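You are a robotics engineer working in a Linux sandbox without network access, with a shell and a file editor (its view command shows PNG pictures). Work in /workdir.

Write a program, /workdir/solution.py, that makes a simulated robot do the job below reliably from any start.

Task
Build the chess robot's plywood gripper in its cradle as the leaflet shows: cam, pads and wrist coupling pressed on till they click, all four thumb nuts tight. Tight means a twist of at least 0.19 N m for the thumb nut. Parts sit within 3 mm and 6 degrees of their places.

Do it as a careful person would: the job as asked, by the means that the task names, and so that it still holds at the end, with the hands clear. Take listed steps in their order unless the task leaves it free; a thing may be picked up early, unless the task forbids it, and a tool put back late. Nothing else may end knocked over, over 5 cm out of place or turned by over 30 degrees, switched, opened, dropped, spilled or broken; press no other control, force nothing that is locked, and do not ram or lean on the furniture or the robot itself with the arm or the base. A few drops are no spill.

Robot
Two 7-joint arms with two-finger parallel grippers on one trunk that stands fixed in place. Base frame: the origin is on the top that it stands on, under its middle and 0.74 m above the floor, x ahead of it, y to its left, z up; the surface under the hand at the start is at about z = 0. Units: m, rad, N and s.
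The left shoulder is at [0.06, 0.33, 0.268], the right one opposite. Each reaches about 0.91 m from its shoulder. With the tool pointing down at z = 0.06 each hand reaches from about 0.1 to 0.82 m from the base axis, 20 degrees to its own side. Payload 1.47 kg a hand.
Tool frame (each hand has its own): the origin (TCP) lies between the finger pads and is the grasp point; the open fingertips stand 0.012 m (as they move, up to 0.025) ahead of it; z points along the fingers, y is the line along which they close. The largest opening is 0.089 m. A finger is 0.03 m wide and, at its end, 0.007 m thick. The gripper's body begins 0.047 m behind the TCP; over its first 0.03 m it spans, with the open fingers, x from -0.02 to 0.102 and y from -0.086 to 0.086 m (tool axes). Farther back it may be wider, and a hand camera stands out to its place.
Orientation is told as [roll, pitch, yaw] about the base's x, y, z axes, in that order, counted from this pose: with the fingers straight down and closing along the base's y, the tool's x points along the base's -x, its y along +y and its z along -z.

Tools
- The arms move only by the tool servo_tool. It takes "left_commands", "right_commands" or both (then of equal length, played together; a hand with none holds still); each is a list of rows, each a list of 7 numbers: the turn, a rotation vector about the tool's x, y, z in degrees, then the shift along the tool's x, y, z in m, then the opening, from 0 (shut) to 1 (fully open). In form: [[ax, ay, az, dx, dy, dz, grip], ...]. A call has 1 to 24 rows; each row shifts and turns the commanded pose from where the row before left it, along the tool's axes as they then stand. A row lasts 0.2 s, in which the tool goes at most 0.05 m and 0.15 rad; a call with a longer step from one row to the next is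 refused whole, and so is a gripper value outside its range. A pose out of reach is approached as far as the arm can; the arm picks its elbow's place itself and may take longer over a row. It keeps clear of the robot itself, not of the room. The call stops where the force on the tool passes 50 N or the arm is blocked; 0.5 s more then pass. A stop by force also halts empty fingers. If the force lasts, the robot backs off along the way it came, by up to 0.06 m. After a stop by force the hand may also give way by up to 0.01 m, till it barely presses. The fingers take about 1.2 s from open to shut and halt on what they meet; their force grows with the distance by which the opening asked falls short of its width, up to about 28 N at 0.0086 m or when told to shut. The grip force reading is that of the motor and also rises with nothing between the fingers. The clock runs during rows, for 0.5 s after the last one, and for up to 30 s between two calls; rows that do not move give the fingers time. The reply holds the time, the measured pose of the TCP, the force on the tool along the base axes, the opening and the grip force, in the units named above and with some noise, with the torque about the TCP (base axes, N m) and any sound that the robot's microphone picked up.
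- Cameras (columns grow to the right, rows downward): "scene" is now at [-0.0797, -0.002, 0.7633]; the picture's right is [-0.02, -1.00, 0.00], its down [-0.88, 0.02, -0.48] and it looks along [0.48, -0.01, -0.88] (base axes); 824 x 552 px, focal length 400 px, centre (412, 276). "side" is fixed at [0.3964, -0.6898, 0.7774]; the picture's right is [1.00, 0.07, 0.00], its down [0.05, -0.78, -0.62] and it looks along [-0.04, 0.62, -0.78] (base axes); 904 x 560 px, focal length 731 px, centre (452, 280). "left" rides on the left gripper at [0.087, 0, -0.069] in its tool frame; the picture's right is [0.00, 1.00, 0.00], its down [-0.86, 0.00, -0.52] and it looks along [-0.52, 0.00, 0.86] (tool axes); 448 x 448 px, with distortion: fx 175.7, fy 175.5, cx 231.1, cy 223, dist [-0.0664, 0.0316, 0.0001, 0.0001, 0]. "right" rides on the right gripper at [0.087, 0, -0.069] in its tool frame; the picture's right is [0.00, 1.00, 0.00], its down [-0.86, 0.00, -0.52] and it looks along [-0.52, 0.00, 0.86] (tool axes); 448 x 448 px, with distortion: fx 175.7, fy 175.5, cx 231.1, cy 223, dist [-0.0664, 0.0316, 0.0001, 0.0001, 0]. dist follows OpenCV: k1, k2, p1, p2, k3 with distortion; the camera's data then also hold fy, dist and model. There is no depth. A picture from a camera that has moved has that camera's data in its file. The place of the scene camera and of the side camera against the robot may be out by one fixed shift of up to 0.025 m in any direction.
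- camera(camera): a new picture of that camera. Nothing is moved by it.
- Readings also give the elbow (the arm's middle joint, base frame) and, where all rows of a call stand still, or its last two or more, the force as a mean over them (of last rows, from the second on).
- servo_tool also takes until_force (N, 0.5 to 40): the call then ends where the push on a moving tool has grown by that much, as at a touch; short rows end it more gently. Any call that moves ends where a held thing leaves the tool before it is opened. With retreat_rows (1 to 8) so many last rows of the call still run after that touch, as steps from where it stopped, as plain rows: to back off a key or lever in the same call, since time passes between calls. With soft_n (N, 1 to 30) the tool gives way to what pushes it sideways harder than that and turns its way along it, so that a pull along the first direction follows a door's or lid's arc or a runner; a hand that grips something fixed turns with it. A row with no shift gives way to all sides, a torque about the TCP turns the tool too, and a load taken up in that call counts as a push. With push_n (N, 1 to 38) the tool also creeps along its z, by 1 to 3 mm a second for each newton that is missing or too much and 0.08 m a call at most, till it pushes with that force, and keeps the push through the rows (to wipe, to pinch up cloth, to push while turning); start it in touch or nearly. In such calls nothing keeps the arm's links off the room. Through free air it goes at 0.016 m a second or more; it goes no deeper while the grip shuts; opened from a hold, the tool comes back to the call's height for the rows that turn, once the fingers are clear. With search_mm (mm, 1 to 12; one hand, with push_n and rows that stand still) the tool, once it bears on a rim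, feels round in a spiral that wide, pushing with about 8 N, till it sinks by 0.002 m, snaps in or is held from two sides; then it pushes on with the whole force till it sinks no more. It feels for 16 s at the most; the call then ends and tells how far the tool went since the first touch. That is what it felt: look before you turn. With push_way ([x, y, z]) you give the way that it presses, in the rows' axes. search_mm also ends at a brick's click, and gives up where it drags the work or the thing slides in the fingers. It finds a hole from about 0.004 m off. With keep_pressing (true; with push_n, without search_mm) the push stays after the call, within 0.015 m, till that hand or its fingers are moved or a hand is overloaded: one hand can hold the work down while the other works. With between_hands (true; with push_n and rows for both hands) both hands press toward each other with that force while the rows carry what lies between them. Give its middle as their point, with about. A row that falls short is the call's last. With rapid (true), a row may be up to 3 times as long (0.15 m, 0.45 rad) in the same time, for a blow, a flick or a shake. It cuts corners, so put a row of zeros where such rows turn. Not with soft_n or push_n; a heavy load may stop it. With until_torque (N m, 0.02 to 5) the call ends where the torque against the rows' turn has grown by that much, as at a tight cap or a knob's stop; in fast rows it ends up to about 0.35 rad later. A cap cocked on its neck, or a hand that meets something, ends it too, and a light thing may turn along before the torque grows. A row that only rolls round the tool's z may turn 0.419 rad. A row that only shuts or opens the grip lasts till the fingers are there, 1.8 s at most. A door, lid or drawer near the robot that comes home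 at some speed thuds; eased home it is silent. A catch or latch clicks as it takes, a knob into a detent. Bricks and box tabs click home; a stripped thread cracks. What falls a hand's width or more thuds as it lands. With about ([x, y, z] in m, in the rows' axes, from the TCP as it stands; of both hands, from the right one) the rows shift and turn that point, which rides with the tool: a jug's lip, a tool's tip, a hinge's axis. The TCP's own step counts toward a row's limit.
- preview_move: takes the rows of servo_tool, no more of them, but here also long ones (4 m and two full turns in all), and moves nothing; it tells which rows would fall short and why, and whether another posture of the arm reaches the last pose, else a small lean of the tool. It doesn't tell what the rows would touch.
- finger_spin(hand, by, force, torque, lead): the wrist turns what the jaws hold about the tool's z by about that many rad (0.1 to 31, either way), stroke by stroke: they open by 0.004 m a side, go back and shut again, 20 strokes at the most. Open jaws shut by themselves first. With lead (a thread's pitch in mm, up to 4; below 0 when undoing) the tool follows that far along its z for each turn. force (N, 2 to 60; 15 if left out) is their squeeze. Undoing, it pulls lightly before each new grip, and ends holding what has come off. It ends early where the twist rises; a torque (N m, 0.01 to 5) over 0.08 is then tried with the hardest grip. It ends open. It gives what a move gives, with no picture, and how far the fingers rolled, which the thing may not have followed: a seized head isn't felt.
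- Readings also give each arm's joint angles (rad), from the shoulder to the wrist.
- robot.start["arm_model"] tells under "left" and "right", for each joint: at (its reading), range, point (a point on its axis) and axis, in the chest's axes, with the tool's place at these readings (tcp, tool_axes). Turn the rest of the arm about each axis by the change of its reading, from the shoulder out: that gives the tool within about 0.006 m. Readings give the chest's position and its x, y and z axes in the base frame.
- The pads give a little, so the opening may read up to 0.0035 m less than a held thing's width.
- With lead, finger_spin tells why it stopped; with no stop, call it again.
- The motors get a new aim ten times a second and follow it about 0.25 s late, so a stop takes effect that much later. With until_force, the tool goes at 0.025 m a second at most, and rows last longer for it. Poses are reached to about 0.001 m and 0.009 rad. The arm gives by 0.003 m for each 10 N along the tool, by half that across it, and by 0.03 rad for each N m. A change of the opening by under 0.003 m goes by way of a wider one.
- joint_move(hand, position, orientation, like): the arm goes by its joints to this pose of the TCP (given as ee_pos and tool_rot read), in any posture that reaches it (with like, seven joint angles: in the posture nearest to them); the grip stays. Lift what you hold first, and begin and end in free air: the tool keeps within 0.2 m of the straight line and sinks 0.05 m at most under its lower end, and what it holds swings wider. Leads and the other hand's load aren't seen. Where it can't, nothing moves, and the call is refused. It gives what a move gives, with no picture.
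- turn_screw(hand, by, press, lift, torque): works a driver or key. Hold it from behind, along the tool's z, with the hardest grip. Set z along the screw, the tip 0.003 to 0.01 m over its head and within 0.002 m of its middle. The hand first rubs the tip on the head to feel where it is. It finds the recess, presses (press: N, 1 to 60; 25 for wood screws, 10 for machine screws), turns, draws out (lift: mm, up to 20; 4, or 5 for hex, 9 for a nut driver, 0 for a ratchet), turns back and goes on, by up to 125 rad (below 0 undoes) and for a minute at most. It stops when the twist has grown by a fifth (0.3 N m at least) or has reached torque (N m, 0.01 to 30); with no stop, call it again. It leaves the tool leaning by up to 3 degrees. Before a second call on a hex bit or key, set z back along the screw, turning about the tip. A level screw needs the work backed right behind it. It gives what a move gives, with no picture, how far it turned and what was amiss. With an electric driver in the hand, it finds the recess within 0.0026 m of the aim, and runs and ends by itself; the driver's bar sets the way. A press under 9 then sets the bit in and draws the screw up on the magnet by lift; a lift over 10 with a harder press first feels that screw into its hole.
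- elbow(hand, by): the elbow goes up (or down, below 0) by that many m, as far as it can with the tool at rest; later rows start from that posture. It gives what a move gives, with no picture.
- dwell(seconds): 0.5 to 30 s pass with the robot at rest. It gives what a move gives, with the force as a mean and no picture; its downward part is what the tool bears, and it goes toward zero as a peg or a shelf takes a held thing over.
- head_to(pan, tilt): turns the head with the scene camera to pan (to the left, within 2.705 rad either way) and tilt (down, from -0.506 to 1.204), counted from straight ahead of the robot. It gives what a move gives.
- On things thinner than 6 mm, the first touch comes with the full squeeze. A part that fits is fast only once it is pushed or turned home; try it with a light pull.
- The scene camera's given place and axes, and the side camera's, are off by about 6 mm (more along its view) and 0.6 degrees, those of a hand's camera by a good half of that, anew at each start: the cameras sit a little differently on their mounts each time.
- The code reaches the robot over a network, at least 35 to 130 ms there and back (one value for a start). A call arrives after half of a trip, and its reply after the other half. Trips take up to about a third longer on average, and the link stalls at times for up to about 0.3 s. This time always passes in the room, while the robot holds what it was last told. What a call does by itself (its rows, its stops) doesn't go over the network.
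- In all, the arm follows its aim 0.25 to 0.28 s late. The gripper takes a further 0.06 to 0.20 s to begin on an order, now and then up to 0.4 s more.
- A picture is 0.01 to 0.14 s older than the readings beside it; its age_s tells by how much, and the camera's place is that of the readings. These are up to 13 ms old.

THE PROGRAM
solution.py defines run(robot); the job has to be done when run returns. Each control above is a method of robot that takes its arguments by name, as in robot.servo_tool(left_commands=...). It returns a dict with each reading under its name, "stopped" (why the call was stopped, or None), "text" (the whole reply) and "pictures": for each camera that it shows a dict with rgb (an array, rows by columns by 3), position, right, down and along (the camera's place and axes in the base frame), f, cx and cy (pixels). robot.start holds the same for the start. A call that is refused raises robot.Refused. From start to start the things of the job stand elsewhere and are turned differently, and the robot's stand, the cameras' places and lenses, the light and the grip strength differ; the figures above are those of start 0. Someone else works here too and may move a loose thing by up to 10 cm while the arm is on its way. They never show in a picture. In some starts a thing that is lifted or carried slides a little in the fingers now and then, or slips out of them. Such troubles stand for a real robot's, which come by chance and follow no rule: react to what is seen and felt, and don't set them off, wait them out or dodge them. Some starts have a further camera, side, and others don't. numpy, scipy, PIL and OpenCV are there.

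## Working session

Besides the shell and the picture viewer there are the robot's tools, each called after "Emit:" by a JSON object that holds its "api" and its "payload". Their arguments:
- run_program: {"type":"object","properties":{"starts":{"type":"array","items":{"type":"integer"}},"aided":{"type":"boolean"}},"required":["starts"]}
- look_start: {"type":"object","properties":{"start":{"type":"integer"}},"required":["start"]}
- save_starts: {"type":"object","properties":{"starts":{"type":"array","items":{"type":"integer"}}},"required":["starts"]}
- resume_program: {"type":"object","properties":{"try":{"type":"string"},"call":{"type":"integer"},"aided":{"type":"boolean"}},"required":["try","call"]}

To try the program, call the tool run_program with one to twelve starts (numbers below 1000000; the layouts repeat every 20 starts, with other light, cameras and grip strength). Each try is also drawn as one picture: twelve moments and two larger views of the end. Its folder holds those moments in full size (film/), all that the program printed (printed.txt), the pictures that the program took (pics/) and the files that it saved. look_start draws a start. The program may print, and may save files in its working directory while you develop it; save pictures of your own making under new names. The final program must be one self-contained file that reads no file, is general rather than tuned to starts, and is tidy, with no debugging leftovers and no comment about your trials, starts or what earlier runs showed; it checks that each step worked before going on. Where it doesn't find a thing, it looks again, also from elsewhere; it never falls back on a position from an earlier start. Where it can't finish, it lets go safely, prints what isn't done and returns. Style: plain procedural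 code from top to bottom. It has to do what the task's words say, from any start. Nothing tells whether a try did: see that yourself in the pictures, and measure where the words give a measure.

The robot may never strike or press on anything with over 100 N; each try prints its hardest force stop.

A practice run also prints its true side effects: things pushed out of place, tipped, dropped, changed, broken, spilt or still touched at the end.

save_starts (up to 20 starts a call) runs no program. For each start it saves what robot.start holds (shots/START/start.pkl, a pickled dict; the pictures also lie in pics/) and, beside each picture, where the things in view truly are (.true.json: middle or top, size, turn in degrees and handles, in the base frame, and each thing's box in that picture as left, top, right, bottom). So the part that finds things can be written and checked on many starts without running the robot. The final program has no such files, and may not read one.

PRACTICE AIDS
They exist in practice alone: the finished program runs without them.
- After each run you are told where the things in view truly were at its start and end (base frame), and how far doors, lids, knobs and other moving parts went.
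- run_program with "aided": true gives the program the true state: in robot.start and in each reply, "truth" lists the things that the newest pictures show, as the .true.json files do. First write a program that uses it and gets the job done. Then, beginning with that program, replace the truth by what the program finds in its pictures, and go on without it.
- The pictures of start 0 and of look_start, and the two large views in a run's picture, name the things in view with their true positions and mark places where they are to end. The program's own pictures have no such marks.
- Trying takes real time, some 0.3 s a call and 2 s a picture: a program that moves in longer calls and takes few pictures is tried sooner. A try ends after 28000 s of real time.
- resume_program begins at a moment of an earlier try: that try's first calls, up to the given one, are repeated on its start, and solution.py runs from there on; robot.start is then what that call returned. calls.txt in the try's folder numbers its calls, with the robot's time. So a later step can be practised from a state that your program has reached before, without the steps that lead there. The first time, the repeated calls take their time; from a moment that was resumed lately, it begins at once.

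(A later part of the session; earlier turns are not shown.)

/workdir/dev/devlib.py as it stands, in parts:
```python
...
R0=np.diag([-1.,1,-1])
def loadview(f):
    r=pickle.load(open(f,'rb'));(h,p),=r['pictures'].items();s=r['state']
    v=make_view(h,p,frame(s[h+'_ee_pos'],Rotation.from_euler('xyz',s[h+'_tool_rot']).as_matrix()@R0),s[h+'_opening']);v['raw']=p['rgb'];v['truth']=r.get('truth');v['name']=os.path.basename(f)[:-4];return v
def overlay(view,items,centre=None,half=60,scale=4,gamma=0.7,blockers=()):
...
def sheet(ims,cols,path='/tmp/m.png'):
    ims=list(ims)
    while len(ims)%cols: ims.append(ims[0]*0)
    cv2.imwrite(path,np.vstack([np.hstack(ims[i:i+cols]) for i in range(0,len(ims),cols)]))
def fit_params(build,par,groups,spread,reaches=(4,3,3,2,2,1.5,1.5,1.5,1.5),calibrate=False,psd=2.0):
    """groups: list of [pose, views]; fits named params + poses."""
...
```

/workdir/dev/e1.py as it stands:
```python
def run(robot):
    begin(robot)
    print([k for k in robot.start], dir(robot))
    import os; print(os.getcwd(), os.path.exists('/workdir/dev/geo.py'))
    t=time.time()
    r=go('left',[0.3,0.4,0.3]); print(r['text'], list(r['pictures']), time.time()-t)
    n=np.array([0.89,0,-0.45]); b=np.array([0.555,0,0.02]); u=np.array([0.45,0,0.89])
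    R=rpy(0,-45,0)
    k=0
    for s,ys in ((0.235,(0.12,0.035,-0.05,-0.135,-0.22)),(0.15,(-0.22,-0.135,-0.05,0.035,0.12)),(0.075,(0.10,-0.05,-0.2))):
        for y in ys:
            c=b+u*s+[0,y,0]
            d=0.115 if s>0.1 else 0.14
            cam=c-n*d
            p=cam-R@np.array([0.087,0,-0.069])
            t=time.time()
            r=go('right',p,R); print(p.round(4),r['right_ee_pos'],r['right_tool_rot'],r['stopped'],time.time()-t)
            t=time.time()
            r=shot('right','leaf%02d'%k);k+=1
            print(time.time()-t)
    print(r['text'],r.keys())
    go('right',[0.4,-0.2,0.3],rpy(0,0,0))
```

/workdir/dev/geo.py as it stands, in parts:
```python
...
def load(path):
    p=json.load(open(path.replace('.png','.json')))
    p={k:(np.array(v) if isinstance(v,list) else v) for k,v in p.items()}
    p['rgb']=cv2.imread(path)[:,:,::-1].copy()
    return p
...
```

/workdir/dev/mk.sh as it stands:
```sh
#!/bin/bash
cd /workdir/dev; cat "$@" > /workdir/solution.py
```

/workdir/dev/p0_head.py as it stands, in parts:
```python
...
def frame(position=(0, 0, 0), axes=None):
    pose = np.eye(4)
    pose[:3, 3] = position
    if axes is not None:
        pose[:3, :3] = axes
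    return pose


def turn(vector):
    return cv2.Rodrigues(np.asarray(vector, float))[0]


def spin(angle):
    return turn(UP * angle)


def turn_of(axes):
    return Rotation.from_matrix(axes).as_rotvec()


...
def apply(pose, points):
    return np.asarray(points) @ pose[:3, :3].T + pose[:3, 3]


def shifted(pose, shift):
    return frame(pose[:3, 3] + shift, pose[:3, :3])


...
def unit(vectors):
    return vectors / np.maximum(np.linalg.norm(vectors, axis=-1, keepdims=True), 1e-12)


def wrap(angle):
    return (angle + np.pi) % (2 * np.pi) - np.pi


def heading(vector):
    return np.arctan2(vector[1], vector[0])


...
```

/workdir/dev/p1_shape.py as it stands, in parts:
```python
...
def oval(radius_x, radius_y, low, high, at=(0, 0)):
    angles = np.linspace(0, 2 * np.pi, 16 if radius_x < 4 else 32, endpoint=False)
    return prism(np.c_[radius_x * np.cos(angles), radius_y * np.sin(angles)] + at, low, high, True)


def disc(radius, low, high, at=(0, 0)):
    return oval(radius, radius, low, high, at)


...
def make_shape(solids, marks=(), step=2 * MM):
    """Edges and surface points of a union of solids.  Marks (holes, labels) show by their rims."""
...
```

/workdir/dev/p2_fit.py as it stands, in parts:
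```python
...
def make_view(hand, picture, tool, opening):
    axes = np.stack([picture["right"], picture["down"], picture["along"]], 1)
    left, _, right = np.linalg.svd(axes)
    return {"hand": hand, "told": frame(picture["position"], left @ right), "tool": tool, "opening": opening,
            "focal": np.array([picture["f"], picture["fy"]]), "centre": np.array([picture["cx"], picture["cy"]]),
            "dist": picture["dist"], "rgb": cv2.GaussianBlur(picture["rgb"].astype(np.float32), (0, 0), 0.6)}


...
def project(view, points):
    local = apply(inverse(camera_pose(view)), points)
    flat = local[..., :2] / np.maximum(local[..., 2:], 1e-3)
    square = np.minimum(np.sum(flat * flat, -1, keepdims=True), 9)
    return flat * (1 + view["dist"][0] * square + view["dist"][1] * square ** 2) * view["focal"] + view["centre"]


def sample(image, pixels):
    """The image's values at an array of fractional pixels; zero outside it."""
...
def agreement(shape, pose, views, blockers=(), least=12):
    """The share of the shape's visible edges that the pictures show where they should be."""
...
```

View /tmp/m.png

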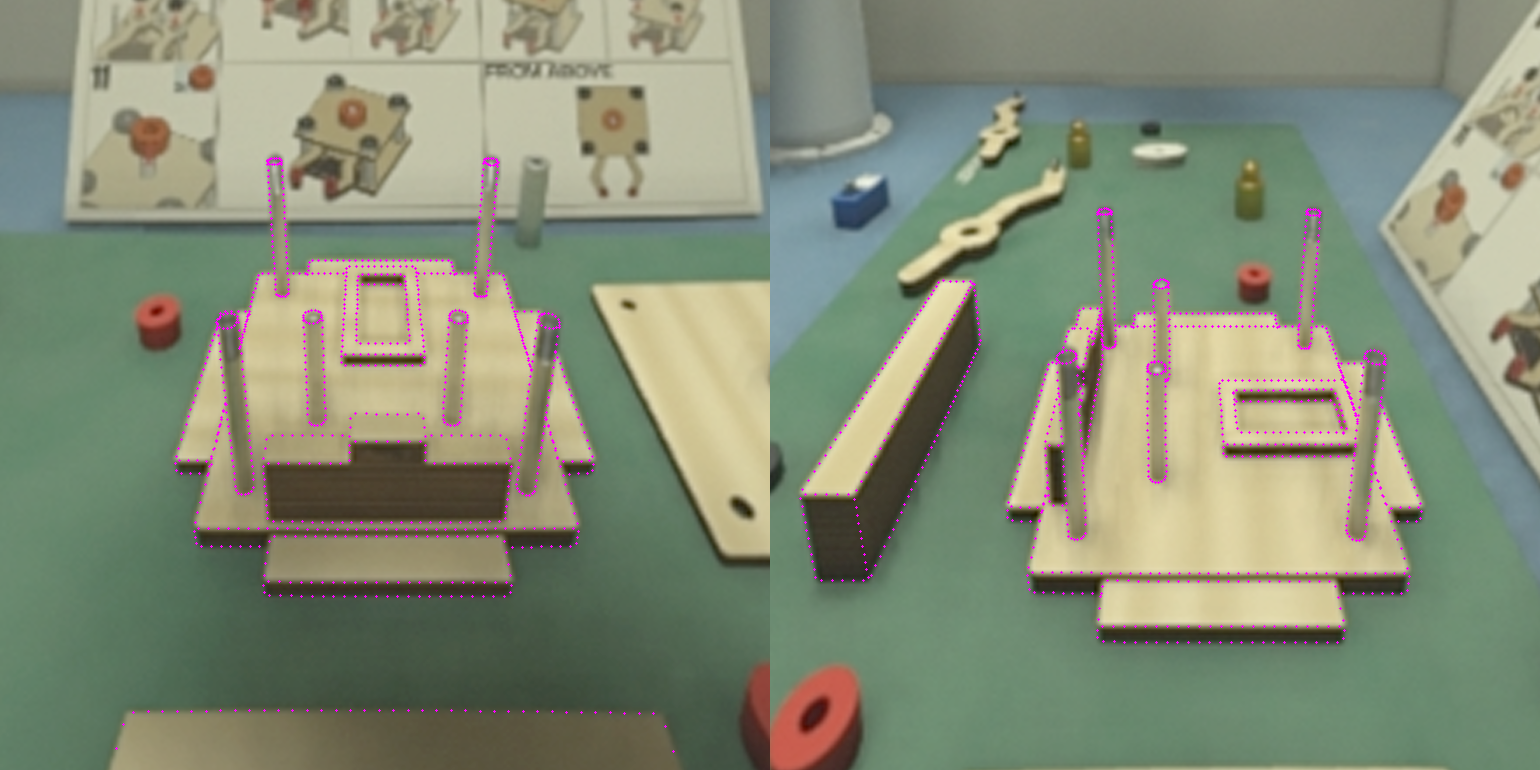

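```bash
cd /workdir/dev; cat > t4.py <<'EOF'
from devlib import *
V=[loadview(f) for f in sorted(glob.glob('../runs/004_start0/L*.pkl'))]
def gripper_blockers(t,o): return []
s=[box(-58,58,-58,58,0,8)]+[disc(3,8,77,(a*45,b*45)) for a in(-1,1) for b in(-1,1)]+[disc(3,8,55,(-20,b*24)) for b in(-1,1)]
s+=[box(-56,-47,-36,36,8,34),box(-56,-47,-11,11,34,43),box(-125,-109,-55,55,0,34),box(58.6,70.6,-35,35,0,6),box(-70.6,-58.6,-35,35,0,6),box(-35,35,58.6,70.6,0,6),box(-35,35,-70.6,-58.6,0,6)]
B=make_shape(s,step=.003);P=frame([.4215,-.02387,.014],spin(-.00493))
for i in range(3): fit(B,P,V,[1e-6]*6,calibrate=True);print(MOUNT['left'],agreement(B,P,V))
np.save('m004L.npy',MOUNT['left'])
ims=[]
for v in V:
    if v['name'] in('L04_finger','L06_finger','L07_finger'):
        F=frame([0.289,0.14,0.026],spin(np.radians(160+90)))
        i,j=np.mgrid[:300,:1000];X=apply(F,np.stack([(j-500)*2e-4,-(i-150)*2e-4,0*i],-1))
        a=np.ascontiguousarray(sample(v['raw'],project(v,X))[:,:,::-1])
        for k in range(0,1000,50): cv2.line(a,(k,0),(k,8),(0,0,255));cv2.putText(a,str((k-500)//5),(k,20),0,.35,(0,0,255))
        for k in range(0,300,50): a[k,::10]=(0,0,255)
        ims.append(a)
sheet(ims,1)
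EOF
time python3 t4.py
```

```text
[-0.0008  0.0035  0.003   0.0114  0.0082 -0.0086] 0.6396587657575686
[-0.0009  0.0037  0.0031  0.0126  0.009  -0.0088] 0.6401302464343379
[-0.0009  0.0037  0.0031  0.0126  0.0091 -0.0087] 0.6401441387651445
real	0m2.122s
user	0m1.644s
sys	0m0.661s
```

View /tmp/m.png

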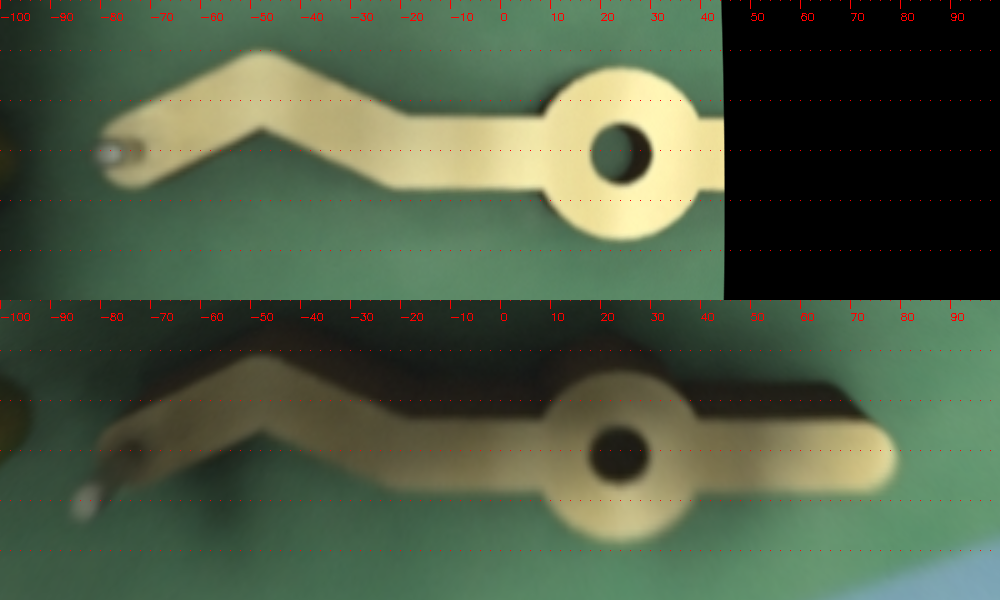

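```bash
cd /workdir/dev; cat > t5.py <<'EOF'
from devlib import *
V=[loadview(f) for f in sorted(glob.glob('../runs/004_start0/*.pkl'))]
MOUNT['left'][:]=np.load('m004L.npy');MOUNT['right'][:]=[ 0.0017,  0.0012,  0.0025, -0.0001, -0.0032, -0.0008]
def vs(*n): return [v for v in V if v['name'].split('_')[1] in n or v['name'][:3] in n]
def P(p): return type('P',(),p)
sp=[.004,.004,1e-6,1e-6,1e-6,.1];spr=[.004,.004,1e-6,1e-6,1e-6,1e-6]
def finger(p):
    g=P(p);pts=[(g.tail,0),(g.b,0),(g.kx,g.ky),(g.tx,g.ty)]
    s=[disc(g.R,0,g.t),disc(g.pr,g.t,g.ph,pts[3])]+[bar(a,b,g.w,0,g.t) for a,b in zip(pts,pts[1:])]+[disc(g.w/2,0,g.t,a) for a in pts]
    return make_shape(s,[disc(g.r,0,g.t)],step=.003)
F=frame([0.289,0.14,0.014],spin(np.radians(250)))@frame([.024,-.001,0])
G=[[F,vs('finger','fingerb','servo','bush','cam')]]
sh,_=fit_params(finger,dict(tail=48,b=-45,kx=-72,ky=13,tx=-97.5,ty=0,R=17,t=12,pr=3,ph=23,w=14,r=6.1),G,sp,calibrate=True);print(MOUNT['left'])
out=[overlay(G[0][1][4],[(sh,G[0][0])],half=130,scale=1)]
def servo(p):
    g=P(p);return make_shape([box(-g.l,g.l,-g.w,g.w,0,g.h),disc(g.br,g.h,g.bh,(g.x,0)),disc(g.sr,g.bh,g.sh,(g.x,0))],[box(g.l0,g.l1,-g.lw,g.lw,g.h-.01,g.h)])
def ring(p):
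    g=P(p);return make_shape([disc(g.R,0,g.h)],[disc(g.r,0,g.h)])
def cam(p):
    g=P(p);return make_shape([oval(g.a,g.b,0,g.h)],[disc(g.r,0,g.h)])
def bush(p):
    g=P(p);return make_shape([disc(g.R,0,g.h),disc(g.n,g.h,g.H)],[disc(g.r,0,g.H)])
def cover(p):
    g=P(p);return make_shape([box(-g.w,g.w,-g.w,g.w,0,g.t),disc(g.R,g.t,g.H)],[disc(g.r,0,g.t,(a*g.s,b*g.s)) for a in(-1,1) for b in(-1,1)])
for name,b,par,pose,views,s in [
 ('servo',servo,dict(l=20,w=10,h=24,br=6,bh=26,x=-10,sr=3,sh=34,l0=0,l1=18,lw=8),frame([.177,.181,0],spin(np.radians(-5-90))),vs('servo','finger'),sp),
 ('cam',cam,dict(a=22,b=14,h=12,r=3),frame([.39,.254,.014],spin(np.radians(10))),vs('cam'),sp),
 ('collar',ring,dict(R=10,h=9,r=3.5),frame([.379,.325,.014]),vs('collar'),spr),
 ('bush',bush,dict(R=10,h=26,n=5.5,H=39,r=3.5),frame([.325,.248,.014]),vs('cam','collar','fingerb'),spr),
 ('coup',ring,dict(R=18,h=18,r=6),frame([.168,-.226,0]),vs('coup','nut'),spr),
 ('nut',ring,dict(R=13,h=13,r=3),frame([.165,-.149,0]),vs('coup','nut'),spr),
 ('spacer',ring,dict(R=7,h=49,r=3.7),frame([.334,-.295,.014]),vs('spacer'),spr),
 ('pad',ring,dict(R=9,h=14,r=3),frame([.321,-.117,.014]),vs('pad'),spr),
 ('cover',cover,dict(w=58,t=6,R=6,H=23,r=3.8,s=45),frame([.4165,-.182,.014],spin(.01)),vs('cover','pad','spacer'),sp)]:
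    print(name);G=[[pose,views]]
    if name in('coup','nut'): G[0][0]=fit(b(par),pose,views,[.01,.01,1e-6,1e-6,1e-6,1e-6],(10,8,6,4,3))
    sh,_=fit_params(b,par,G,s,reaches=(6,4,3,3,2,2,1.5,1.5,1.5))
    out.append(overlay(views[1],[(sh,G[0][0])],centre=G[0][0][:3,3]+[0,0,.01],half=130 if name=='cover' else 43.34,scale=1 if name=='cover' else 3))
sheet(out,5)
EOF
time python3 t5.py
```

```text
{'tail': 47.75, 'b': -43.75, 'kx': -71.78, 'ky': 12.85, 'tx': -97.72, 'ty': 0.04, 'R': 17.14, 't': 11.51, 'pr': 2.86, 'ph': 21.9, 'w': 14.42, 'r': 5.9}
  pose [279.9519 117.5514  14.    ] [  -0.       -0.     -110.2665] agree 0.791
[-0.0006  0.002   0.0025  0.0024  0.0082 -0.0091]
servo
{'l': 19.58, 'w': 9.22, 'h': 24.03, 'br': 7.34, 'bh': 25.98, 'x': -10.57, 'sr': 1.85, 'sh': 31.68, 'l0': 1.22, 'l1': 18.0, 'lw': 7.17}
  pose [178.3353 181.4959   0.    ] [  0.      0.    -95.872] agree 0.463
cam
{'a': 22.11, 'b': 14.13, 'h': 11.71, 'r': 2.89}
  pose [390.8045 254.2849  14.    ] [ 0.     -0.      9.5587] agree 0.838
collar
{'R': 9.25, 'h': 8.77, 'r': 3.62}
  pose [379.8563 325.4648  14.    ] [-0.  0. -0.] agree 0.558
bush
{'R': 9.87, 'h': 25.51, 'n': 5.91, 'H': 37.36, 'r': 3.04}
  pose [325.9195 248.5366  14.    ] [ 0. -0.  0.] agree 0.602
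coup
{'R': 17.96, 'h': 17.63, 'r': 6.99}
  pose [ 165.3184 -228.84     -0.    ] [-0. -0. -0.] agree 0.751
nut
{'R': 12.76, 'h': 12.33, 'r': 3.21}
  pose [ 167.6466 -148.7898   -0.    ] [-0. -0.  0.] agree 0.638
spacer
{'R': 6.86, 'h': 48.28, 'r': 3.32}
  pose [ 334.761  -295.0263   14.    ] [ 0. -0.  0.] agree 0.642
pad
{'R': 8.96, 'h': 13.54, 'r': 3.1}
  pose [ 321.523  -117.0628   14.    ] [ 0. -0. -0.] agree 0.853
cover
{'w': 58.01, 't': 5.46, 'R': 6.98, 'H': 21.11, 'r': 3.46, 's': 44.94}
  pose [ 416.5973 -180.6798   14.    ] [ 0.     -0.      0.3932] agree 0.653
real	0m16.016s
user	0m16.477s
sys	0m0.556s
```

View /tmp/m.png

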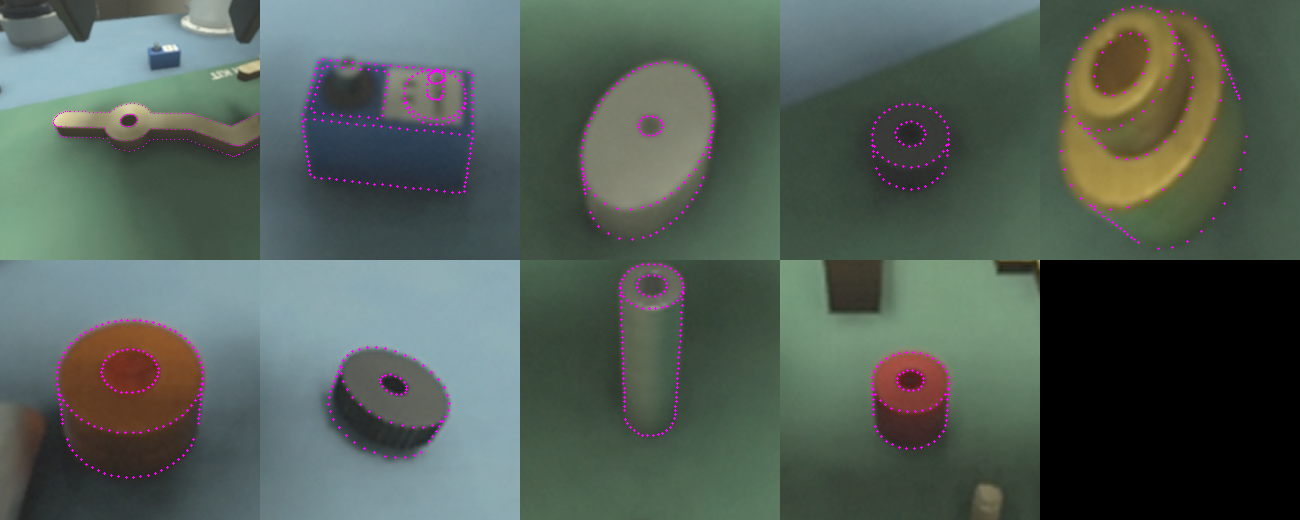

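```bash
cd /workdir/dev
cat > p4_arm.py <<'EOF'
# ---------------------------------------------------------------- the arms

FINGERS_DOWN = np.diag([-1.0, 1.0, -1.0])
WIDEST = 0.089
ARM = {"robot": None, "reading": None, "aim": {}, "grip": {}}


def reading(hand, name):
    return np.array(ARM["reading"][f"{hand}_{name}"])


def tool_pose(hand):
    axes = Rotation.from_euler("xyz", reading(hand, "tool_rot")).as_matrix() @ FINGERS_DOWN
    return frame(reading(hand, "ee_pos"), axes)


def tool_axes(yaw, lean=0.0):
    """Fingers down, turned by yaw; a lean above zero raises the camera."""
    return spin(yaw) @ FINGERS_DOWN @ turn([0, lean, 0])


def forward(hand, joints):
    """The tool's pose, and a point and the direction of each joint's axis."""
    start = ARM["robot"].start
    model = start["arm_model"][hand]
    pose, points, axes = frame(start["chest position"]), [], []
    for point, axis, angle in zip(np.array(model["point"]), unit(np.array(model["axis"])), joints - model["at"]):
        points.append(apply(pose, point))
        axes.append(pose[:3, :3] @ axis)
        step = turn(axis * angle)
        pose = pose @ frame(point - step @ point, step)
    return pose @ frame(model["tcp"], np.transpose(model["tool_axes"])), np.array(points), np.array(axes)


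def shoulder(hand):
    start = ARM["robot"].start
    return np.add(start["chest position"], start["arm_model"][hand]["point"][0])


def solve_joints(hand, target, swivel, seed=None):
    """Joint angles for a tool pose with the third joint at swivel, or None."""
    side = 1 if hand == "right" else -1
    azimuth = heading(target[:3, 3] - shoulder(hand))
    roll = wrap(side * (azimuth - heading(target[:3, 1]) + np.pi / 2) - np.pi)
    joints = np.array([side * azimuth - swivel, 0.0, swivel, 1.9, 0.0, 1.2, roll] if seed is None else seed)
    joints[2] = swivel
    free = [0, 1, 3, 4, 5, 6]
    for _ in range(25):
        pose, points, axes = forward(hand, joints)
        error = np.r_[target[:3, 3] - pose[:3, 3], 0.3 * cv2.Rodrigues(target[:3, :3] @ pose[:3, :3].T)[0][:, 0]]
        if np.linalg.norm(error) < 3e-4:
            if seed is None:
                joints[6] = wrap(joints[6])
            low, high = np.transpose(ARM["robot"].start["arm_model"][hand]["range"])
            return joints if np.all((joints > low + 0.15) & (joints < high - 0.15)) else None
        rates = np.vstack([np.cross(axes, pose[:3, 3] - points).T, 0.3 * axes.T])[:, free]
        step = np.linalg.solve(rates.T @ rates + 1e-4 * np.eye(6), rates.T @ error)
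        joints[free] += step * min(1, 0.4 / np.abs(step).max())
    return None


def note(reply):
    ARM["reading"] = reply
    return reply


def rows_between(start, end, grip, step):
    vector = turn_of(start[:3, :3].T @ end[:3, :3])
    shift = end[:3, 3] - start[:3, 3]
    count = max(1, int(np.ceil(max(np.linalg.norm(shift) / step, np.linalg.norm(vector) / 0.14))))
    return [[*np.degrees(vector / count), *((start[:3, :3] @ turn(vector * i / count)).T @ shift / count), grip]
            for i in range(count)]


def send(hand, rows, **options):
    rows = [[float(value) for value in row] for row in rows]
    return note(ARM["robot"].servo_tool(**{f"{hand}_commands": rows}, **options))


def move(hand, *targets, step=0.03, rest=0, **options):
    """Straight lines through the targets; False where the move was stopped."""
    rows, start = [], ARM["aim"][hand]
    for target in targets:
        rows += rows_between(start, target, ARM["grip"][hand], step)
        start = target
    rows += [[0, 0, 0, 0, 0, 0, ARM["grip"][hand]]] * rest
    for first in range(0, len(rows), 24):
        if send(hand, rows[first:first + 24], **options)["stopped"]:
            ARM["aim"][hand] = tool_pose(hand)
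            return False
    ARM["aim"][hand] = start
    return True


def set_opening(hand, width):
    ARM["grip"][hand] = float(np.clip(width / WIDEST, 0, 1))
    send(hand, [[0, 0, 0, 0, 0, 0, ARM["grip"][hand]]])
    return float(reading(hand, "opening"))


def take_view(hand):
    picture = ARM["robot"].camera(camera=hand)["pictures"][hand]
    return make_view(hand, picture, tool_pose(hand), float(reading(hand, "opening")))


EOF
cat > x_util.py <<'EOF'
import pickle,time
np.set_printoptions(precision=4,suppress=True,linewidth=200)
def begin(robot):
    ARM['robot']=robot;note(robot.start)
    for h in HANDS: ARM['aim'][h]=tool_pose(h);ARM['grip'][h]=1.0 if reading(h,'opening')>0.085 else 0.0
def TP(p,yaw=0,lean=0): return frame(p,tool_axes(np.radians(yaw),np.radians(lean)))
def jgo(h,T):
    best=None
    for q3 in [0,0.3,0.6,-0.3,0.9,-0.6]:
        q=solve_joints(h,T,q3)
        if q is None: continue
        _,P,A=forward(h,q);y=(P[3]+0.11*A[3])[1]+0.06
        c=abs(q3)*0.02+(max(0,y-0.48) if h=='left' else 0)
        if best is None or c<best[0]: best=(c,q)
    if best is None: print('no ik',h,T[:3,3]); return False
    try: r=note(ARM['robot'].joint_move(hand=h,position=T[:3,3].tolist(),orientation=Rotation.from_matrix(T[:3,:3]@FINGERS_DOWN).as_euler('xyz').tolist(),like=best[1].tolist()))
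    except ARM['robot'].Refused as e: print('refused',e,T[:3,3]); return False
    ARM['aim'][h]=T
    if r['stopped']: print('STOP',r['stopped'])
    return True
def snap(h,name,wait=True):
    if wait: note(ARM['robot'].dwell(seconds=0.5))
    r=ARM['robot'].camera(camera=h)
    r['state']={k:v for k,v in ARM['reading'].items() if k not in('pictures','truth')}
    pickle.dump(r,open(name+'.pkl','wb'))
    return make_view(h,r['pictures'][h],tool_pose(h),float(reading(h,'opening')))
def extra():
    t=ARM['reading']['text'].split('\n')
    return [l for l in t if not l.startswith(('left_','right_','chest','head pan','clock','stops so','left joints','right joints'))]
def st(h,tag=''):
    print(tag,'t',ARM['reading']['clock'],'p',reading(h,'ee_pos')*1000,'F',reading(h,'contact_force'),'M',reading(h,'moment'),'op',reading(h,'opening'),'gf',reading(h,'grip_force'),extra())
def view_pose(target,dist,yaw,lean,row=130):
    R=tool_axes(np.radians(yaw),np.radians(lean));a=np.radians(31.15)-np.arctan((223-row)/175.5)
    return frame(np.array(target)-R@np.array([-np.sin(a),0,np.cos(a)])*dist-R@np.array([0.087,0,-0.069]),R)
EOF
cat > e4.py <<'EOF'
def gripper_blockers(t,o): return []
def run(robot):
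    begin(robot);rng=np.random.default_rng(0);log=[]
    jgo('right',TP([0.40,-0.05,0.2],0))
    jgo('left',view_pose([0.40,-0.05,0.23],0.2,180,-35,row=150))
    for w in (0.089,0.06,0.04,0.02,0.0):
        set_opening('right',w);st('right','open');snap('left','gA%02d'%(w*1000));snap('right','gO%02d'%(w*1000),False)
    jgo('right',TP([0.40,-0.05,0.2],-90))
    for w in (0.0,0.02,0.04,0.06,0.089):
        set_opening('right',w);snap('left','gB%02d'%(w*1000))
    jgo('left',TP([0.4,0.3,0.25],90))
    jgo('right',TP([0.27,-0.2,0.1],-90))
    for w in (0.0,0.02,0.04,0.089):
        set_opening('right',w);move('right',TP([0.27,-0.2,0.045],-90))
        move('right',TP([0.27,-0.2,0.02],-90),step=0.0015,until_force=3);st('right','touch %g'%w)
        note(robot.dwell(seconds=0.5));st('right','  dw')
        move('right',TP([0.27,-0.2,0.06],-90));st('right','  up')
    T=TP([0.42,-0.05,0.16],-90);jgo('right',T)
    for i in range(70):
        d=rng.normal(size=3)*[0.0003,0.001,0.003][i%3]
        if i>=50: d=np.array([0,0,-0.004 if i%4<2 else 0.004])
        T=shifted(T,d);move('right',T,rest=1);a=tool_pose('right')
        log.append((T,a,reading('right','joint angles')))
    pickle.dump(log,open('log.pk','wb'))
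EOF
./mk.sh p0*.py p1*.py p2*.py p4*.py x_util.py e4.py
```

```text
(no output)
```

Emit:
{"api": "run_program", "payload": {"starts": [0], "aided": true}}

```text
start 0: the program ran to its end; ended at 125 s after 130 calls; force stops 0; side effects: none; picture: runs/005_start0/film.png
truly, at the start (base frame, m): servo motor middle [0.177, 0.181, 0.017], turned -5.0 degrees; pivot bush middle [0.325, 0.248, 0.033], turned 126.0 degrees; plywood finger middle [0.289, 0.14, 0.026], turned 160.0 degrees; collar middle [0.253, -0.046, 0.019], turned -85.0 degrees; pivot bush middle [0.455, 0.165, 0.033], turned -146.0 degrees; plywood finger middle [0.243, 0.318, 0.026], turned -174.0 degrees; collar middle [0.379, 0.325, 0.019], turned 1.0 degrees; spacer middle [0.516, -0.103, 0.039], turned 42.0 degrees; spacer middle [0.196, -0.26, 0.006], turned -96.0 degrees; spacer middle [0.334, -0.295, 0.039], turned 91.0 degrees; spacer middle [0.204, -0.084, 0.025], turned -119.0 degrees; cover plate middle [0.416, -0.181, 0.026], turned -179.0 degrees; oval cam middle [0.39, 0.254, 0.02], turned -80.0 degrees; grip pad middle [0.448, 0.072, 0.021], turned -114.0 degrees; grip pad middle [0.321, -0.117, 0.021], turned 136.0 degrees; thumb nut middle [0.474, -0.379, 0.021], turned -131.0 degrees
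truly, at the end (base frame, m): servo motor middle [0.177, 0.181, 0.017], turned -5.0 degrees; pivot bush middle [0.325, 0.248, 0.033], turned 126.0 degrees; plywood finger middle [0.289, 0.14, 0.026], turned 160.0 degrees; collar middle [0.253, -0.046, 0.019], turned -85.0 degrees; pivot bush middle [0.455, 0.165, 0.033], turned -146.0 degrees; plywood finger middle [0.243, 0.318, 0.026], turned -174.0 degrees; collar middle [0.379, 0.325, 0.019], turned 1.0 degrees; spacer middle [0.516, -0.103, 0.039], turned 42.0 degrees; spacer middle [0.196, -0.26, 0.006], turned -96.0 degrees; spacer middle [0.334, -0.295, 0.039], turned 91.0 degrees; spacer middle [0.204, -0.084, 0.025], turned -119.0 degrees; cover plate middle [0.416, -0.181, 0.026], turned -179.0 degrees; oval cam middle [0.39, 0.254, 0.02], turned -80.0 degrees; grip pad middle [0.448, 0.072, 0.021], turned -114.0 degrees; grip pad middle [0.321, -0.117, 0.021], turned 136.0 degrees; thumb nut middle [0.474, -0.379, 0.021], turned -131.0 degrees
no ik left [ 0.427  -0.05    0.3683]
open t 2.9 p [400.2 -49.7 200.1] F [-0.1  0.1  0.3] M [ 0.01  0.   -0.02] op 0.0887 gf 0.0 []
open t 5.4 p [400.2 -49.7 200.1] F [0.6 0.3 0.1] M [ 0.    0.   -0.01] op 0.0603 gf 0.1 []
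open t 7.8 p [400.2 -49.7 200. ] F [ 0.  -0.2 -0.2] M [ 0.02 -0.03 -0.02] op 0.0397 gf 0.0 []
open t 10.1 p [400.2 -49.7 200. ] F [ 0.7  0.6 -0.4] M [-0.01  0.01  0.02] op 0.02 gf 0.1 []
open t 12.6 p [400.2 -49.7 200. ] F [-0.2  0.7  0.4] M [ 0.01 -0.01  0.  ] op 0.0001 gf 22.9 []
touch 0 t 35.9 p [ 270.2 -199.7   38.3] F [ 0.1 -0.7  0.9] M [-0.01  0.01 -0.01] op 0.0001 gf 21.8 ["stopped in row 7 (right hand): the force on the tool changed by as much as was asked; the commanded pose now lies on the row's line, as far along as the tool got"]
  dw t 36.9 p [ 269.1 -199.6   38.4] F [0.  0.4 0.5] M [0.03 0.02 0.01] op 0.0001 gf 18.0 []
  up t 37.7 p [ 269.9 -199.7   61.3] F [0.2 0.  0.3] M [-0.01  0.01  0.01] op 0.0001 gf 18.3 []
touch 0.02 t 41.4 p [ 270.  -200.5   39.4] F [-1.   0.4  0.2] M [0.01 0.02 0.03] op 0.0197 gf 0.0 ["stopped in row 6 (right hand): the force on the tool changed by as much as was asked; the commanded pose now lies on the row's line, as far along as the tool got"]
  dw t 42.4 p [ 270.  -200.5   39.4] F [0.  0.1 0.3] M [0.03 0.   0.02] op 0.0197 gf 0.0 []
  up t 43.2 p [ 268.3 -200.2   60. ] F [ 0.8 -0.1  0.1] M [-0.01 -0.03 -0.02] op 0.0197 gf 0.0 []
touch 0.04 t 47.0 p [ 270.  -199.2   38.3] F [-0.7  0.6 -0.4] M [ 0.03  0.01 -0.02] op 0.0397 gf 0.0 ["stopped in row 7 (right hand): the force on the tool changed by as much as was asked; the commanded pose now lies on the row's line, as far along as the tool got"]
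  dw t 48.0 p [ 270.  -199.2   38.3] F [-0.1 -0.2 -0.5] M [ 0.01  0.01 -0.03] op 0.0397 gf 0.1 []
  up t 48.8 p [ 269.2 -200.4   59.7] F [ 0.2  0.2 -0.4] M [-0.02 -0.02 -0.02] op 0.0397 gf 0.1 []
touch 0.089 t 54.6 p [ 269.6 -200.9   26.4] F [0.2 0.6 0.4] M [-0.03 -0.04  0.  ] op 0.0889 gf 0.8 ["stopped in row 15 (right hand): the force on the tool changed by as much as was asked; the commanded pose now lies on the row's line, as far along as the tool got"]
  dw t 55.6 p [ 269.6 -200.9   26.4] F [ 0.1 -0.2 -0.7] M [ 0.   -0.02  0.02] op 0.0889 gf 0.1 []
  up t 56.6 p [ 271.  -200.6   60.7] F [ 0.5 -0.6  1.5] M [-0.01  0.04  0.02] op 0.0889 gf 0.1 []
```

```bash
cd /workdir/dev; cat > t6.py <<'EOF'
from devlib import *
class Rb: start=pickle.load(open('../shots/0/start.pkl','rb'))
ARM['robot']=Rb
log=pickle.load(open('../runs/005_start0/log.pk','rb'))
np.set_printoptions(precision=1,suppress=True,linewidth=200,sign=' ',floatmode='fixed')
prev=None
E=[]
for i,(T,a,q) in enumerate(log):
    pose,P,A=forward('right',q);J=np.vstack([np.cross(A,pose[:3,3]-P).T,A.T])
    e=np.r_[a[:3,3]-T[:3,3],turn_of(a[:3,:3]@T[:3,:3].T)];E.append(e)
    if prev is not None and (i<22 or i>57):
        d=np.r_[T[:3,3]-prev[:3,3],0,0,0];f=[0,1,3,4,5,6]
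        print(i,'cmd',d[:3]*1e3,'dq',np.linalg.solve(J[:,f],d)*1e3,'err',e[:3]*1e3,e[3:]*1e3,'eq',np.linalg.solve(J[:,f],e)*1e3)
    prev=T
print(np.std(E,0)*1e3,np.mean(E,0)*1e3)
EOF
python3 t6.py
```

```text
1 cmd [ 0.1 -0.5  0.4] dq [-1.1 -1.3  0.4  0.1  0.9 -1.2] err [-0.1  0.7 -0.7] [ 4.0 -0.0 -2.2] eq [ 0.1  0.3  2.3  4.0 -5.1 -0.2]
2 cmd [ 3.9  2.8 -2.1] dq [ -0.1  18.2 -15.3  -1.5  -2.8   0.8] err [-0.7 -0.3 -0.4] [ 4.0  2.0 -2.2] eq [-1.4 -2.0  4.1  5.8 -2.9 -2.8]
3 cmd [-0.4 -0.2  0.0] dq [ 0.2 -1.3  1.5  0.1 -0.2  0.1] err [-0.4 -0.1 -0.4] [ 4.0 -0.0 -2.2] eq [-0.9 -2.1  4.3  4.2 -4.6 -1.4]
4 cmd [-2.3 -0.2 -1.2] dq [ 2.7 -4.2  9.1  0.3 -4.8  2.5] err [ 0.2 -0.6 -0.0] [ 4.0 -0.0 -2.2] eq [-2.5 -2.3  3.4  4.2 -3.6 -2.9]
5 cmd [-2.2 -1.6 -0.9] dq [ 0.0 -7.1 11.5  0.6 -4.4 -0.3] err [-0.3 -0.0  0.7] [ 4.0 -0.0 -2.2] eq [-1.0 -3.4  2.3  4.3 -1.4 -1.6]
6 cmd [ 0.1  0.3 -0.0] dq [ 0.4  1.0 -1.0 -0.1  0.1  0.4] err [-0.2 -0.3  0.9] [ 4.0 -0.0 -2.2] eq [-1.7 -4.0  2.6  4.4 -1.1 -2.2]
7 cmd [ 1.4 -0.7  0.4] dq [-3.0  1.6 -3.0 -0.1  1.4 -2.9] err [-0.0  0.2  1.6] [ 4.0 -0.0 -2.2] eq [-0.9 -3.7 -0.1  4.4  1.3 -1.4]
8 cmd [ 2.7  0.3 -2.2] dq [-3.0 10.6 -5.8 -0.9 -4.8 -2.5] err [-0.2  0.1  1.4] [ 4.0 -0.0 -2.2] eq [-0.9 -3.8  0.9  4.4  0.4 -1.4]
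9 cmd [-0.3 -0.1  0.1] dq [ 0.1 -1.0  1.1  0.1 -0.0  0.1] err [ 0.0  0.4  1.4] [ 4.0 -0.0 -2.2] eq [-0.7 -2.9 -0.3  4.3  0.7 -1.2]
10 cmd [-1.0 -0.2 -0.2] dq [ 1.0 -2.6  3.7  0.2 -1.1  0.8] err [ 0.2  0.8  0.4] [ 4.0 -0.0 -0.2] eq [-0.2 -0.1 -0.5  4.1 -1.9 -2.6]
11 cmd [ 1.6  0.6  1.1] dq [-1.0  3.6 -7.7 -0.3  4.2 -0.8] err [-0.4  0.5  0.2] [ 4.0  2.0 -2.2] eq [-0.3 -0.8  0.6  5.7 -0.7 -1.7]
12 cmd [-0.2 -0.0  0.2] dq [ 0.2 -0.9  0.4  0.1  0.5  0.1] err [-0.2  0.8  0.1] [ 4.0 -0.0 -2.2] eq [ 0.3 -0.8  1.1  4.1 -2.8 -0.1]
13 cmd [ 1.5 -1.3  1.5] dq [-4.2 -1.0 -3.6  0.1  4.6 -4.2] err [ 0.4  0.6 -0.3] [ 4.0 -0.0 -2.2] eq [-0.7  1.0  0.2  4.0 -3.6 -1.0]
14 cmd [ 4.0  2.3  0.8] dq [ -1.0  13.2 -18.6  -1.0   5.5  -0.5] err [ 0.5  0.1  0.3] [ 4.0 -0.0 -2.2] eq [-1.7 -0.7  0.4  4.1 -2.1 -2.1]
15 cmd [-0.1  0.4  0.6] dq [ 0.9 -0.3 -1.5  0.0  1.8  0.9] err [ 0.4 -0.3 -0.3] [ 4.0 -0.0 -2.2] eq [-2.4 -0.8  2.6  4.1 -4.3 -2.7]
16 cmd [ 1.8  1.3  0.4] dq [-0.0  6.4 -9.0 -0.5  2.6  0.3] err [-0.5  0.0  0.7] [ 4.0 -0.0 -2.2] eq [-0.6 -3.8  3.1  4.3 -1.7 -1.0]
17 cmd [-3.6 -0.0  2.0] dq [  4.6 -11.8   8.2   1.0   3.6   4.0] err [-0.8 -0.0  0.8] [ 4.0 -0.0 -2.2] eq [-0.3 -4.9  3.9  4.4 -1.5 -0.8]
18 cmd [-0.4  0.1  0.1] dq [ 0.7 -0.9  0.7  0.1  0.2  0.7] err [-0.3 -0.1  0.7] [ 4.0 -0.0 -2.2] eq [-1.0 -3.5  2.7  4.3 -1.6 -1.4]
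19 cmd [ 0.7 -1.2 -0.7] dq [-2.9  0.4  1.5 -0.0 -2.0 -2.9] err [-1.1 -0.2  0.3] [ 4.0 -0.0 -2.2] eq [-0.2 -5.1  5.9  4.4 -3.3 -0.7]
20 cmd [-1.3 -3.5  5.2] dq [ -4.6 -17.4   4.6   1.4  12.8  -5.4] err [ 0.1  0.9 -0.2] [ 4.0 -0.0 -2.2] eq [ 0.2  0.6  0.3  4.0 -3.4 -0.0]
21 cmd [-0.1  0.1 -0.1] dq [ 0.4 -0.1  0.3  0.0 -0.3  0.4] err [ 0.2  0.9 -0.2] [ 4.0 -0.0 -2.2] eq [ 0.0  1.0 -0.1  3.9 -3.4 -0.2]
58 cmd [ 0.0  0.0  4.0] dq [-0.1 -5.1 -6.4  0.5 11.5 -0.3] err [ 0.3 -0.1  1.4] [ 4.0 -0.0 -0.2] eq [-2.0 -2.9 -0.5  4.1  0.9 -4.1]
59 cmd [ 0.0  0.0  4.0] dq [-0.1 -5.0 -6.5  0.5 11.5 -0.3] err [ 0.2 -0.3  0.2] [ 4.0 -0.0 -2.2] eq [-2.2 -2.0  2.1  4.0 -2.6 -2.2]
60 cmd [ 0.0  0.0 -4.0] dq [  0.1   5.1   6.4  -0.5 -11.5   0.4] err [ 0.5  0.2  0.0] [ 4.0 -0.0 -2.2] eq [-1.6 -0.0  0.5  3.8 -2.9 -1.6]
61 cmd [ 0.0  0.0 -4.0] dq [  0.1   5.3   6.2  -0.5 -11.5   0.4] err [ 0.5 -0.2 -0.5] [ 4.0  2.0 -2.2] eq [-2.8  0.9  0.5  5.3 -2.4 -3.7]
62 cmd [ 0.0  0.0  4.0] dq [-0.1 -5.1 -6.4  0.5 11.5 -0.4] err [ 0.3  0.8  0.0] [ 4.0 -0.0 -0.2] eq [-0.3  0.7 -0.4  3.7 -2.8 -2.2]
63 cmd [ 0.0  0.0  4.0] dq [-0.1 -5.0 -6.5  0.5 11.5 -0.4] err [ 0.2  0.8 -0.1] [ 4.0 -0.0 -2.2] eq [-0.2  0.5  0.1  3.7 -3.2 -0.1]
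64 cmd [ 0.0  0.0 -4.0] dq [  0.1   5.1   6.4  -0.5 -11.5   0.4] err [ 0.3  0.7 -0.4] [ 4.0 -0.0 -2.2] eq [-0.5  1.0  0.5  3.7 -4.0 -0.4]
65 cmd [ 0.0  0.0 -4.0] dq [  0.1   5.3   6.2  -0.5 -11.5   0.4] err [ 0.1 -0.3  0.2] [ 2.0  2.0 -2.2] eq [-1.8 -0.3 -0.5  3.5  1.1 -1.6]
66 cmd [ 0.0  0.0  4.0] dq [-0.1 -5.1 -6.4  0.5 11.5 -0.4] err [ 0.4 -0.1  0.3] [ 4.0 -0.0 -2.2] eq [-2.1 -1.2  1.0  3.9 -2.2 -2.1]
67 cmd [ 0.0  0.0  4.0] dq [-0.1 -4.9 -6.5  0.5 11.5 -0.4] err [ 0.2 -0.5  0.5] [ 4.0 -0.0 -2.2] eq [-2.5 -2.8  2.1  4.1 -1.8 -2.6]
68 cmd [ 0.0  0.0 -4.0] dq [  0.1   5.1   6.4  -0.5 -11.5   0.4] err [-0.6 -0.3  0.9] [ 4.0 -0.0 -0.2] eq [-1.1 -4.9  3.3  4.3 -0.9 -3.3]
69 cmd [ 0.0  0.0 -4.0] dq [  0.1   5.2   6.3  -0.5 -11.5   0.4] err [-0.5  0.1  0.7] [ 4.0  2.0 -2.2] eq [-1.0 -2.6  0.9  5.6  0.7 -2.1]
[ 0.4  0.5  0.5  0.4  0.7  0.7] [-0.0  0.0  0.5  3.9  0.3 -1.9]
```

```bash
cd /workdir/dev
cat > e4.py <<'EOF'
def gripper_blockers(t,o): return []
def run(robot):
    begin(robot)
    jgo('right',TP([0.40,-0.05,0.2],0))
    jgo('left',view_pose([0.40,-0.05,0.235],0.23,-90,-45,row=130))
    for w in (0.089,0.02):
        set_opening('right',w);snap('left','gA%02d'%(w*1000))
    jgo('right',TP([0.40,-0.05,0.2],-270))
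    for w in (0.0,0.02,0.04,0.06,0.089):
        set_opening('right',w);snap('left','gB%02d'%(w*1000))
EOF
./mk.sh p0*.py p1*.py p2*.py p4*.py x_util.py e4.py
```

```text
(no output)
```

Emit:
{"api": "run_program", "payload": {"starts": [0], "aided": true}}

```text
start 0: the program ran to its end; ended at 30 s after 24 calls; force stops 0; side effects: none; picture: runs/006_start0/film.png
truly, at the start (base frame, m): servo motor middle [0.177, 0.181, 0.017], turned -5.0 degrees; pivot bush middle [0.325, 0.248, 0.033], turned 126.0 degrees; plywood finger middle [0.289, 0.14, 0.026], turned 160.0 degrees; collar middle [0.253, -0.046, 0.019], turned -85.0 degrees; pivot bush middle [0.455, 0.165, 0.033], turned -146.0 degrees; plywood finger middle [0.243, 0.318, 0.026], turned -174.0 degrees; collar middle [0.379, 0.325, 0.019], turned 1.0 degrees; spacer middle [0.516, -0.103, 0.039], turned 42.0 degrees; spacer middle [0.196, -0.26, 0.006], turned -96.0 degrees; spacer middle [0.334, -0.295, 0.039], turned 91.0 degrees; spacer middle [0.204, -0.084, 0.025], turned -119.0 degrees; cover plate middle [0.416, -0.181, 0.026], turned -179.0 degrees; oval cam middle [0.39, 0.254, 0.02], turned -80.0 degrees; grip pad middle [0.448, 0.072, 0.021], turned -114.0 degrees; grip pad middle [0.321, -0.117, 0.021], turned 136.0 degrees; thumb nut middle [0.474, -0.379, 0.021], turned -131.0 degrees
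truly, at the end (base frame, m): servo motor middle [0.177, 0.181, 0.017], turned -5.0 degrees; pivot bush middle [0.325, 0.248, 0.033], turned 126.0 degrees; plywood finger middle [0.289, 0.14, 0.026], turned 160.0 degrees; collar middle [0.253, -0.046, 0.019], turned -85.0 degrees; pivot bush middle [0.455, 0.165, 0.033], turned -146.0 degrees; plywood finger middle [0.243, 0.318, 0.026], turned -174.0 degrees; collar middle [0.379, 0.325, 0.019], turned 1.0 degrees; spacer middle [0.516, -0.103, 0.039], turned 42.0 degrees; spacer middle [0.196, -0.26, 0.006], turned -96.0 degrees; spacer middle [0.334, -0.295, 0.039], turned 91.0 degrees; spacer middle [0.204, -0.084, 0.025], turned -119.0 degrees; cover plate middle [0.416, -0.181, 0.026], turned -179.0 degrees; oval cam middle [0.39, 0.254, 0.02], turned -80.0 degrees; grip pad middle [0.448, 0.072, 0.021], turned -114.0 degrees; grip pad middle [0.321, -0.117, 0.021], turned 136.0 degrees; thumb nut middle [0.474, -0.379, 0.021], turned -131.0 degrees
```

```bash
cd /workdir/dev; cat > t7.py <<'EOF'
from devlib import *
MOUNT['left'][:]=[-0.0006,0.002,0.0025,0.0024,0.0082,-0.0091]
ims=[]
for n in ('gA20','gB20','gB40','gB89'):
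    f='../runs/006_start0/%s.pkl'%n;v=loadview(f);s=pickle.load(open(f,'rb'))['state']
    T=frame(s['right_ee_pos'],Rotation.from_euler('xyz',s['right_tool_rot']).as_matrix()@R0)
    i,j=np.mgrid[:640,:440 if n[1]=='B' else 520];a=(j-(360 if n[1]=='B' else 160))*.25e-3;z=(i-520)*.25e-3
    X=apply(T,np.stack([0*a-0.012,a,z] if n[1]=='B' else [a,0*a+0.012,z],-1))
    im=sample(v['raw'],project(v,X))[:,:,::-1];im=np.ascontiguousarray((255*(im/255)**0.55).astype(np.uint8))
    im[::40,::4]=(0,0,255);im[::4,::40]=(0,0,255)
    for k in range(0,640,40): cv2.putText(im,str((k-520)//4),(0,k),0,.35,(0,255,255))
    for k in range(40,im.shape[1],40): cv2.putText(im,str((k-(360 if n[1]=='B' else 160))//4),(k,635),0,.35,(0,255,255))
    ims.append(im)
cv2.imwrite('/tmp/m.png',np.hstack(ims))
EOF
python3 t7.py
```

```text
(no output)
```

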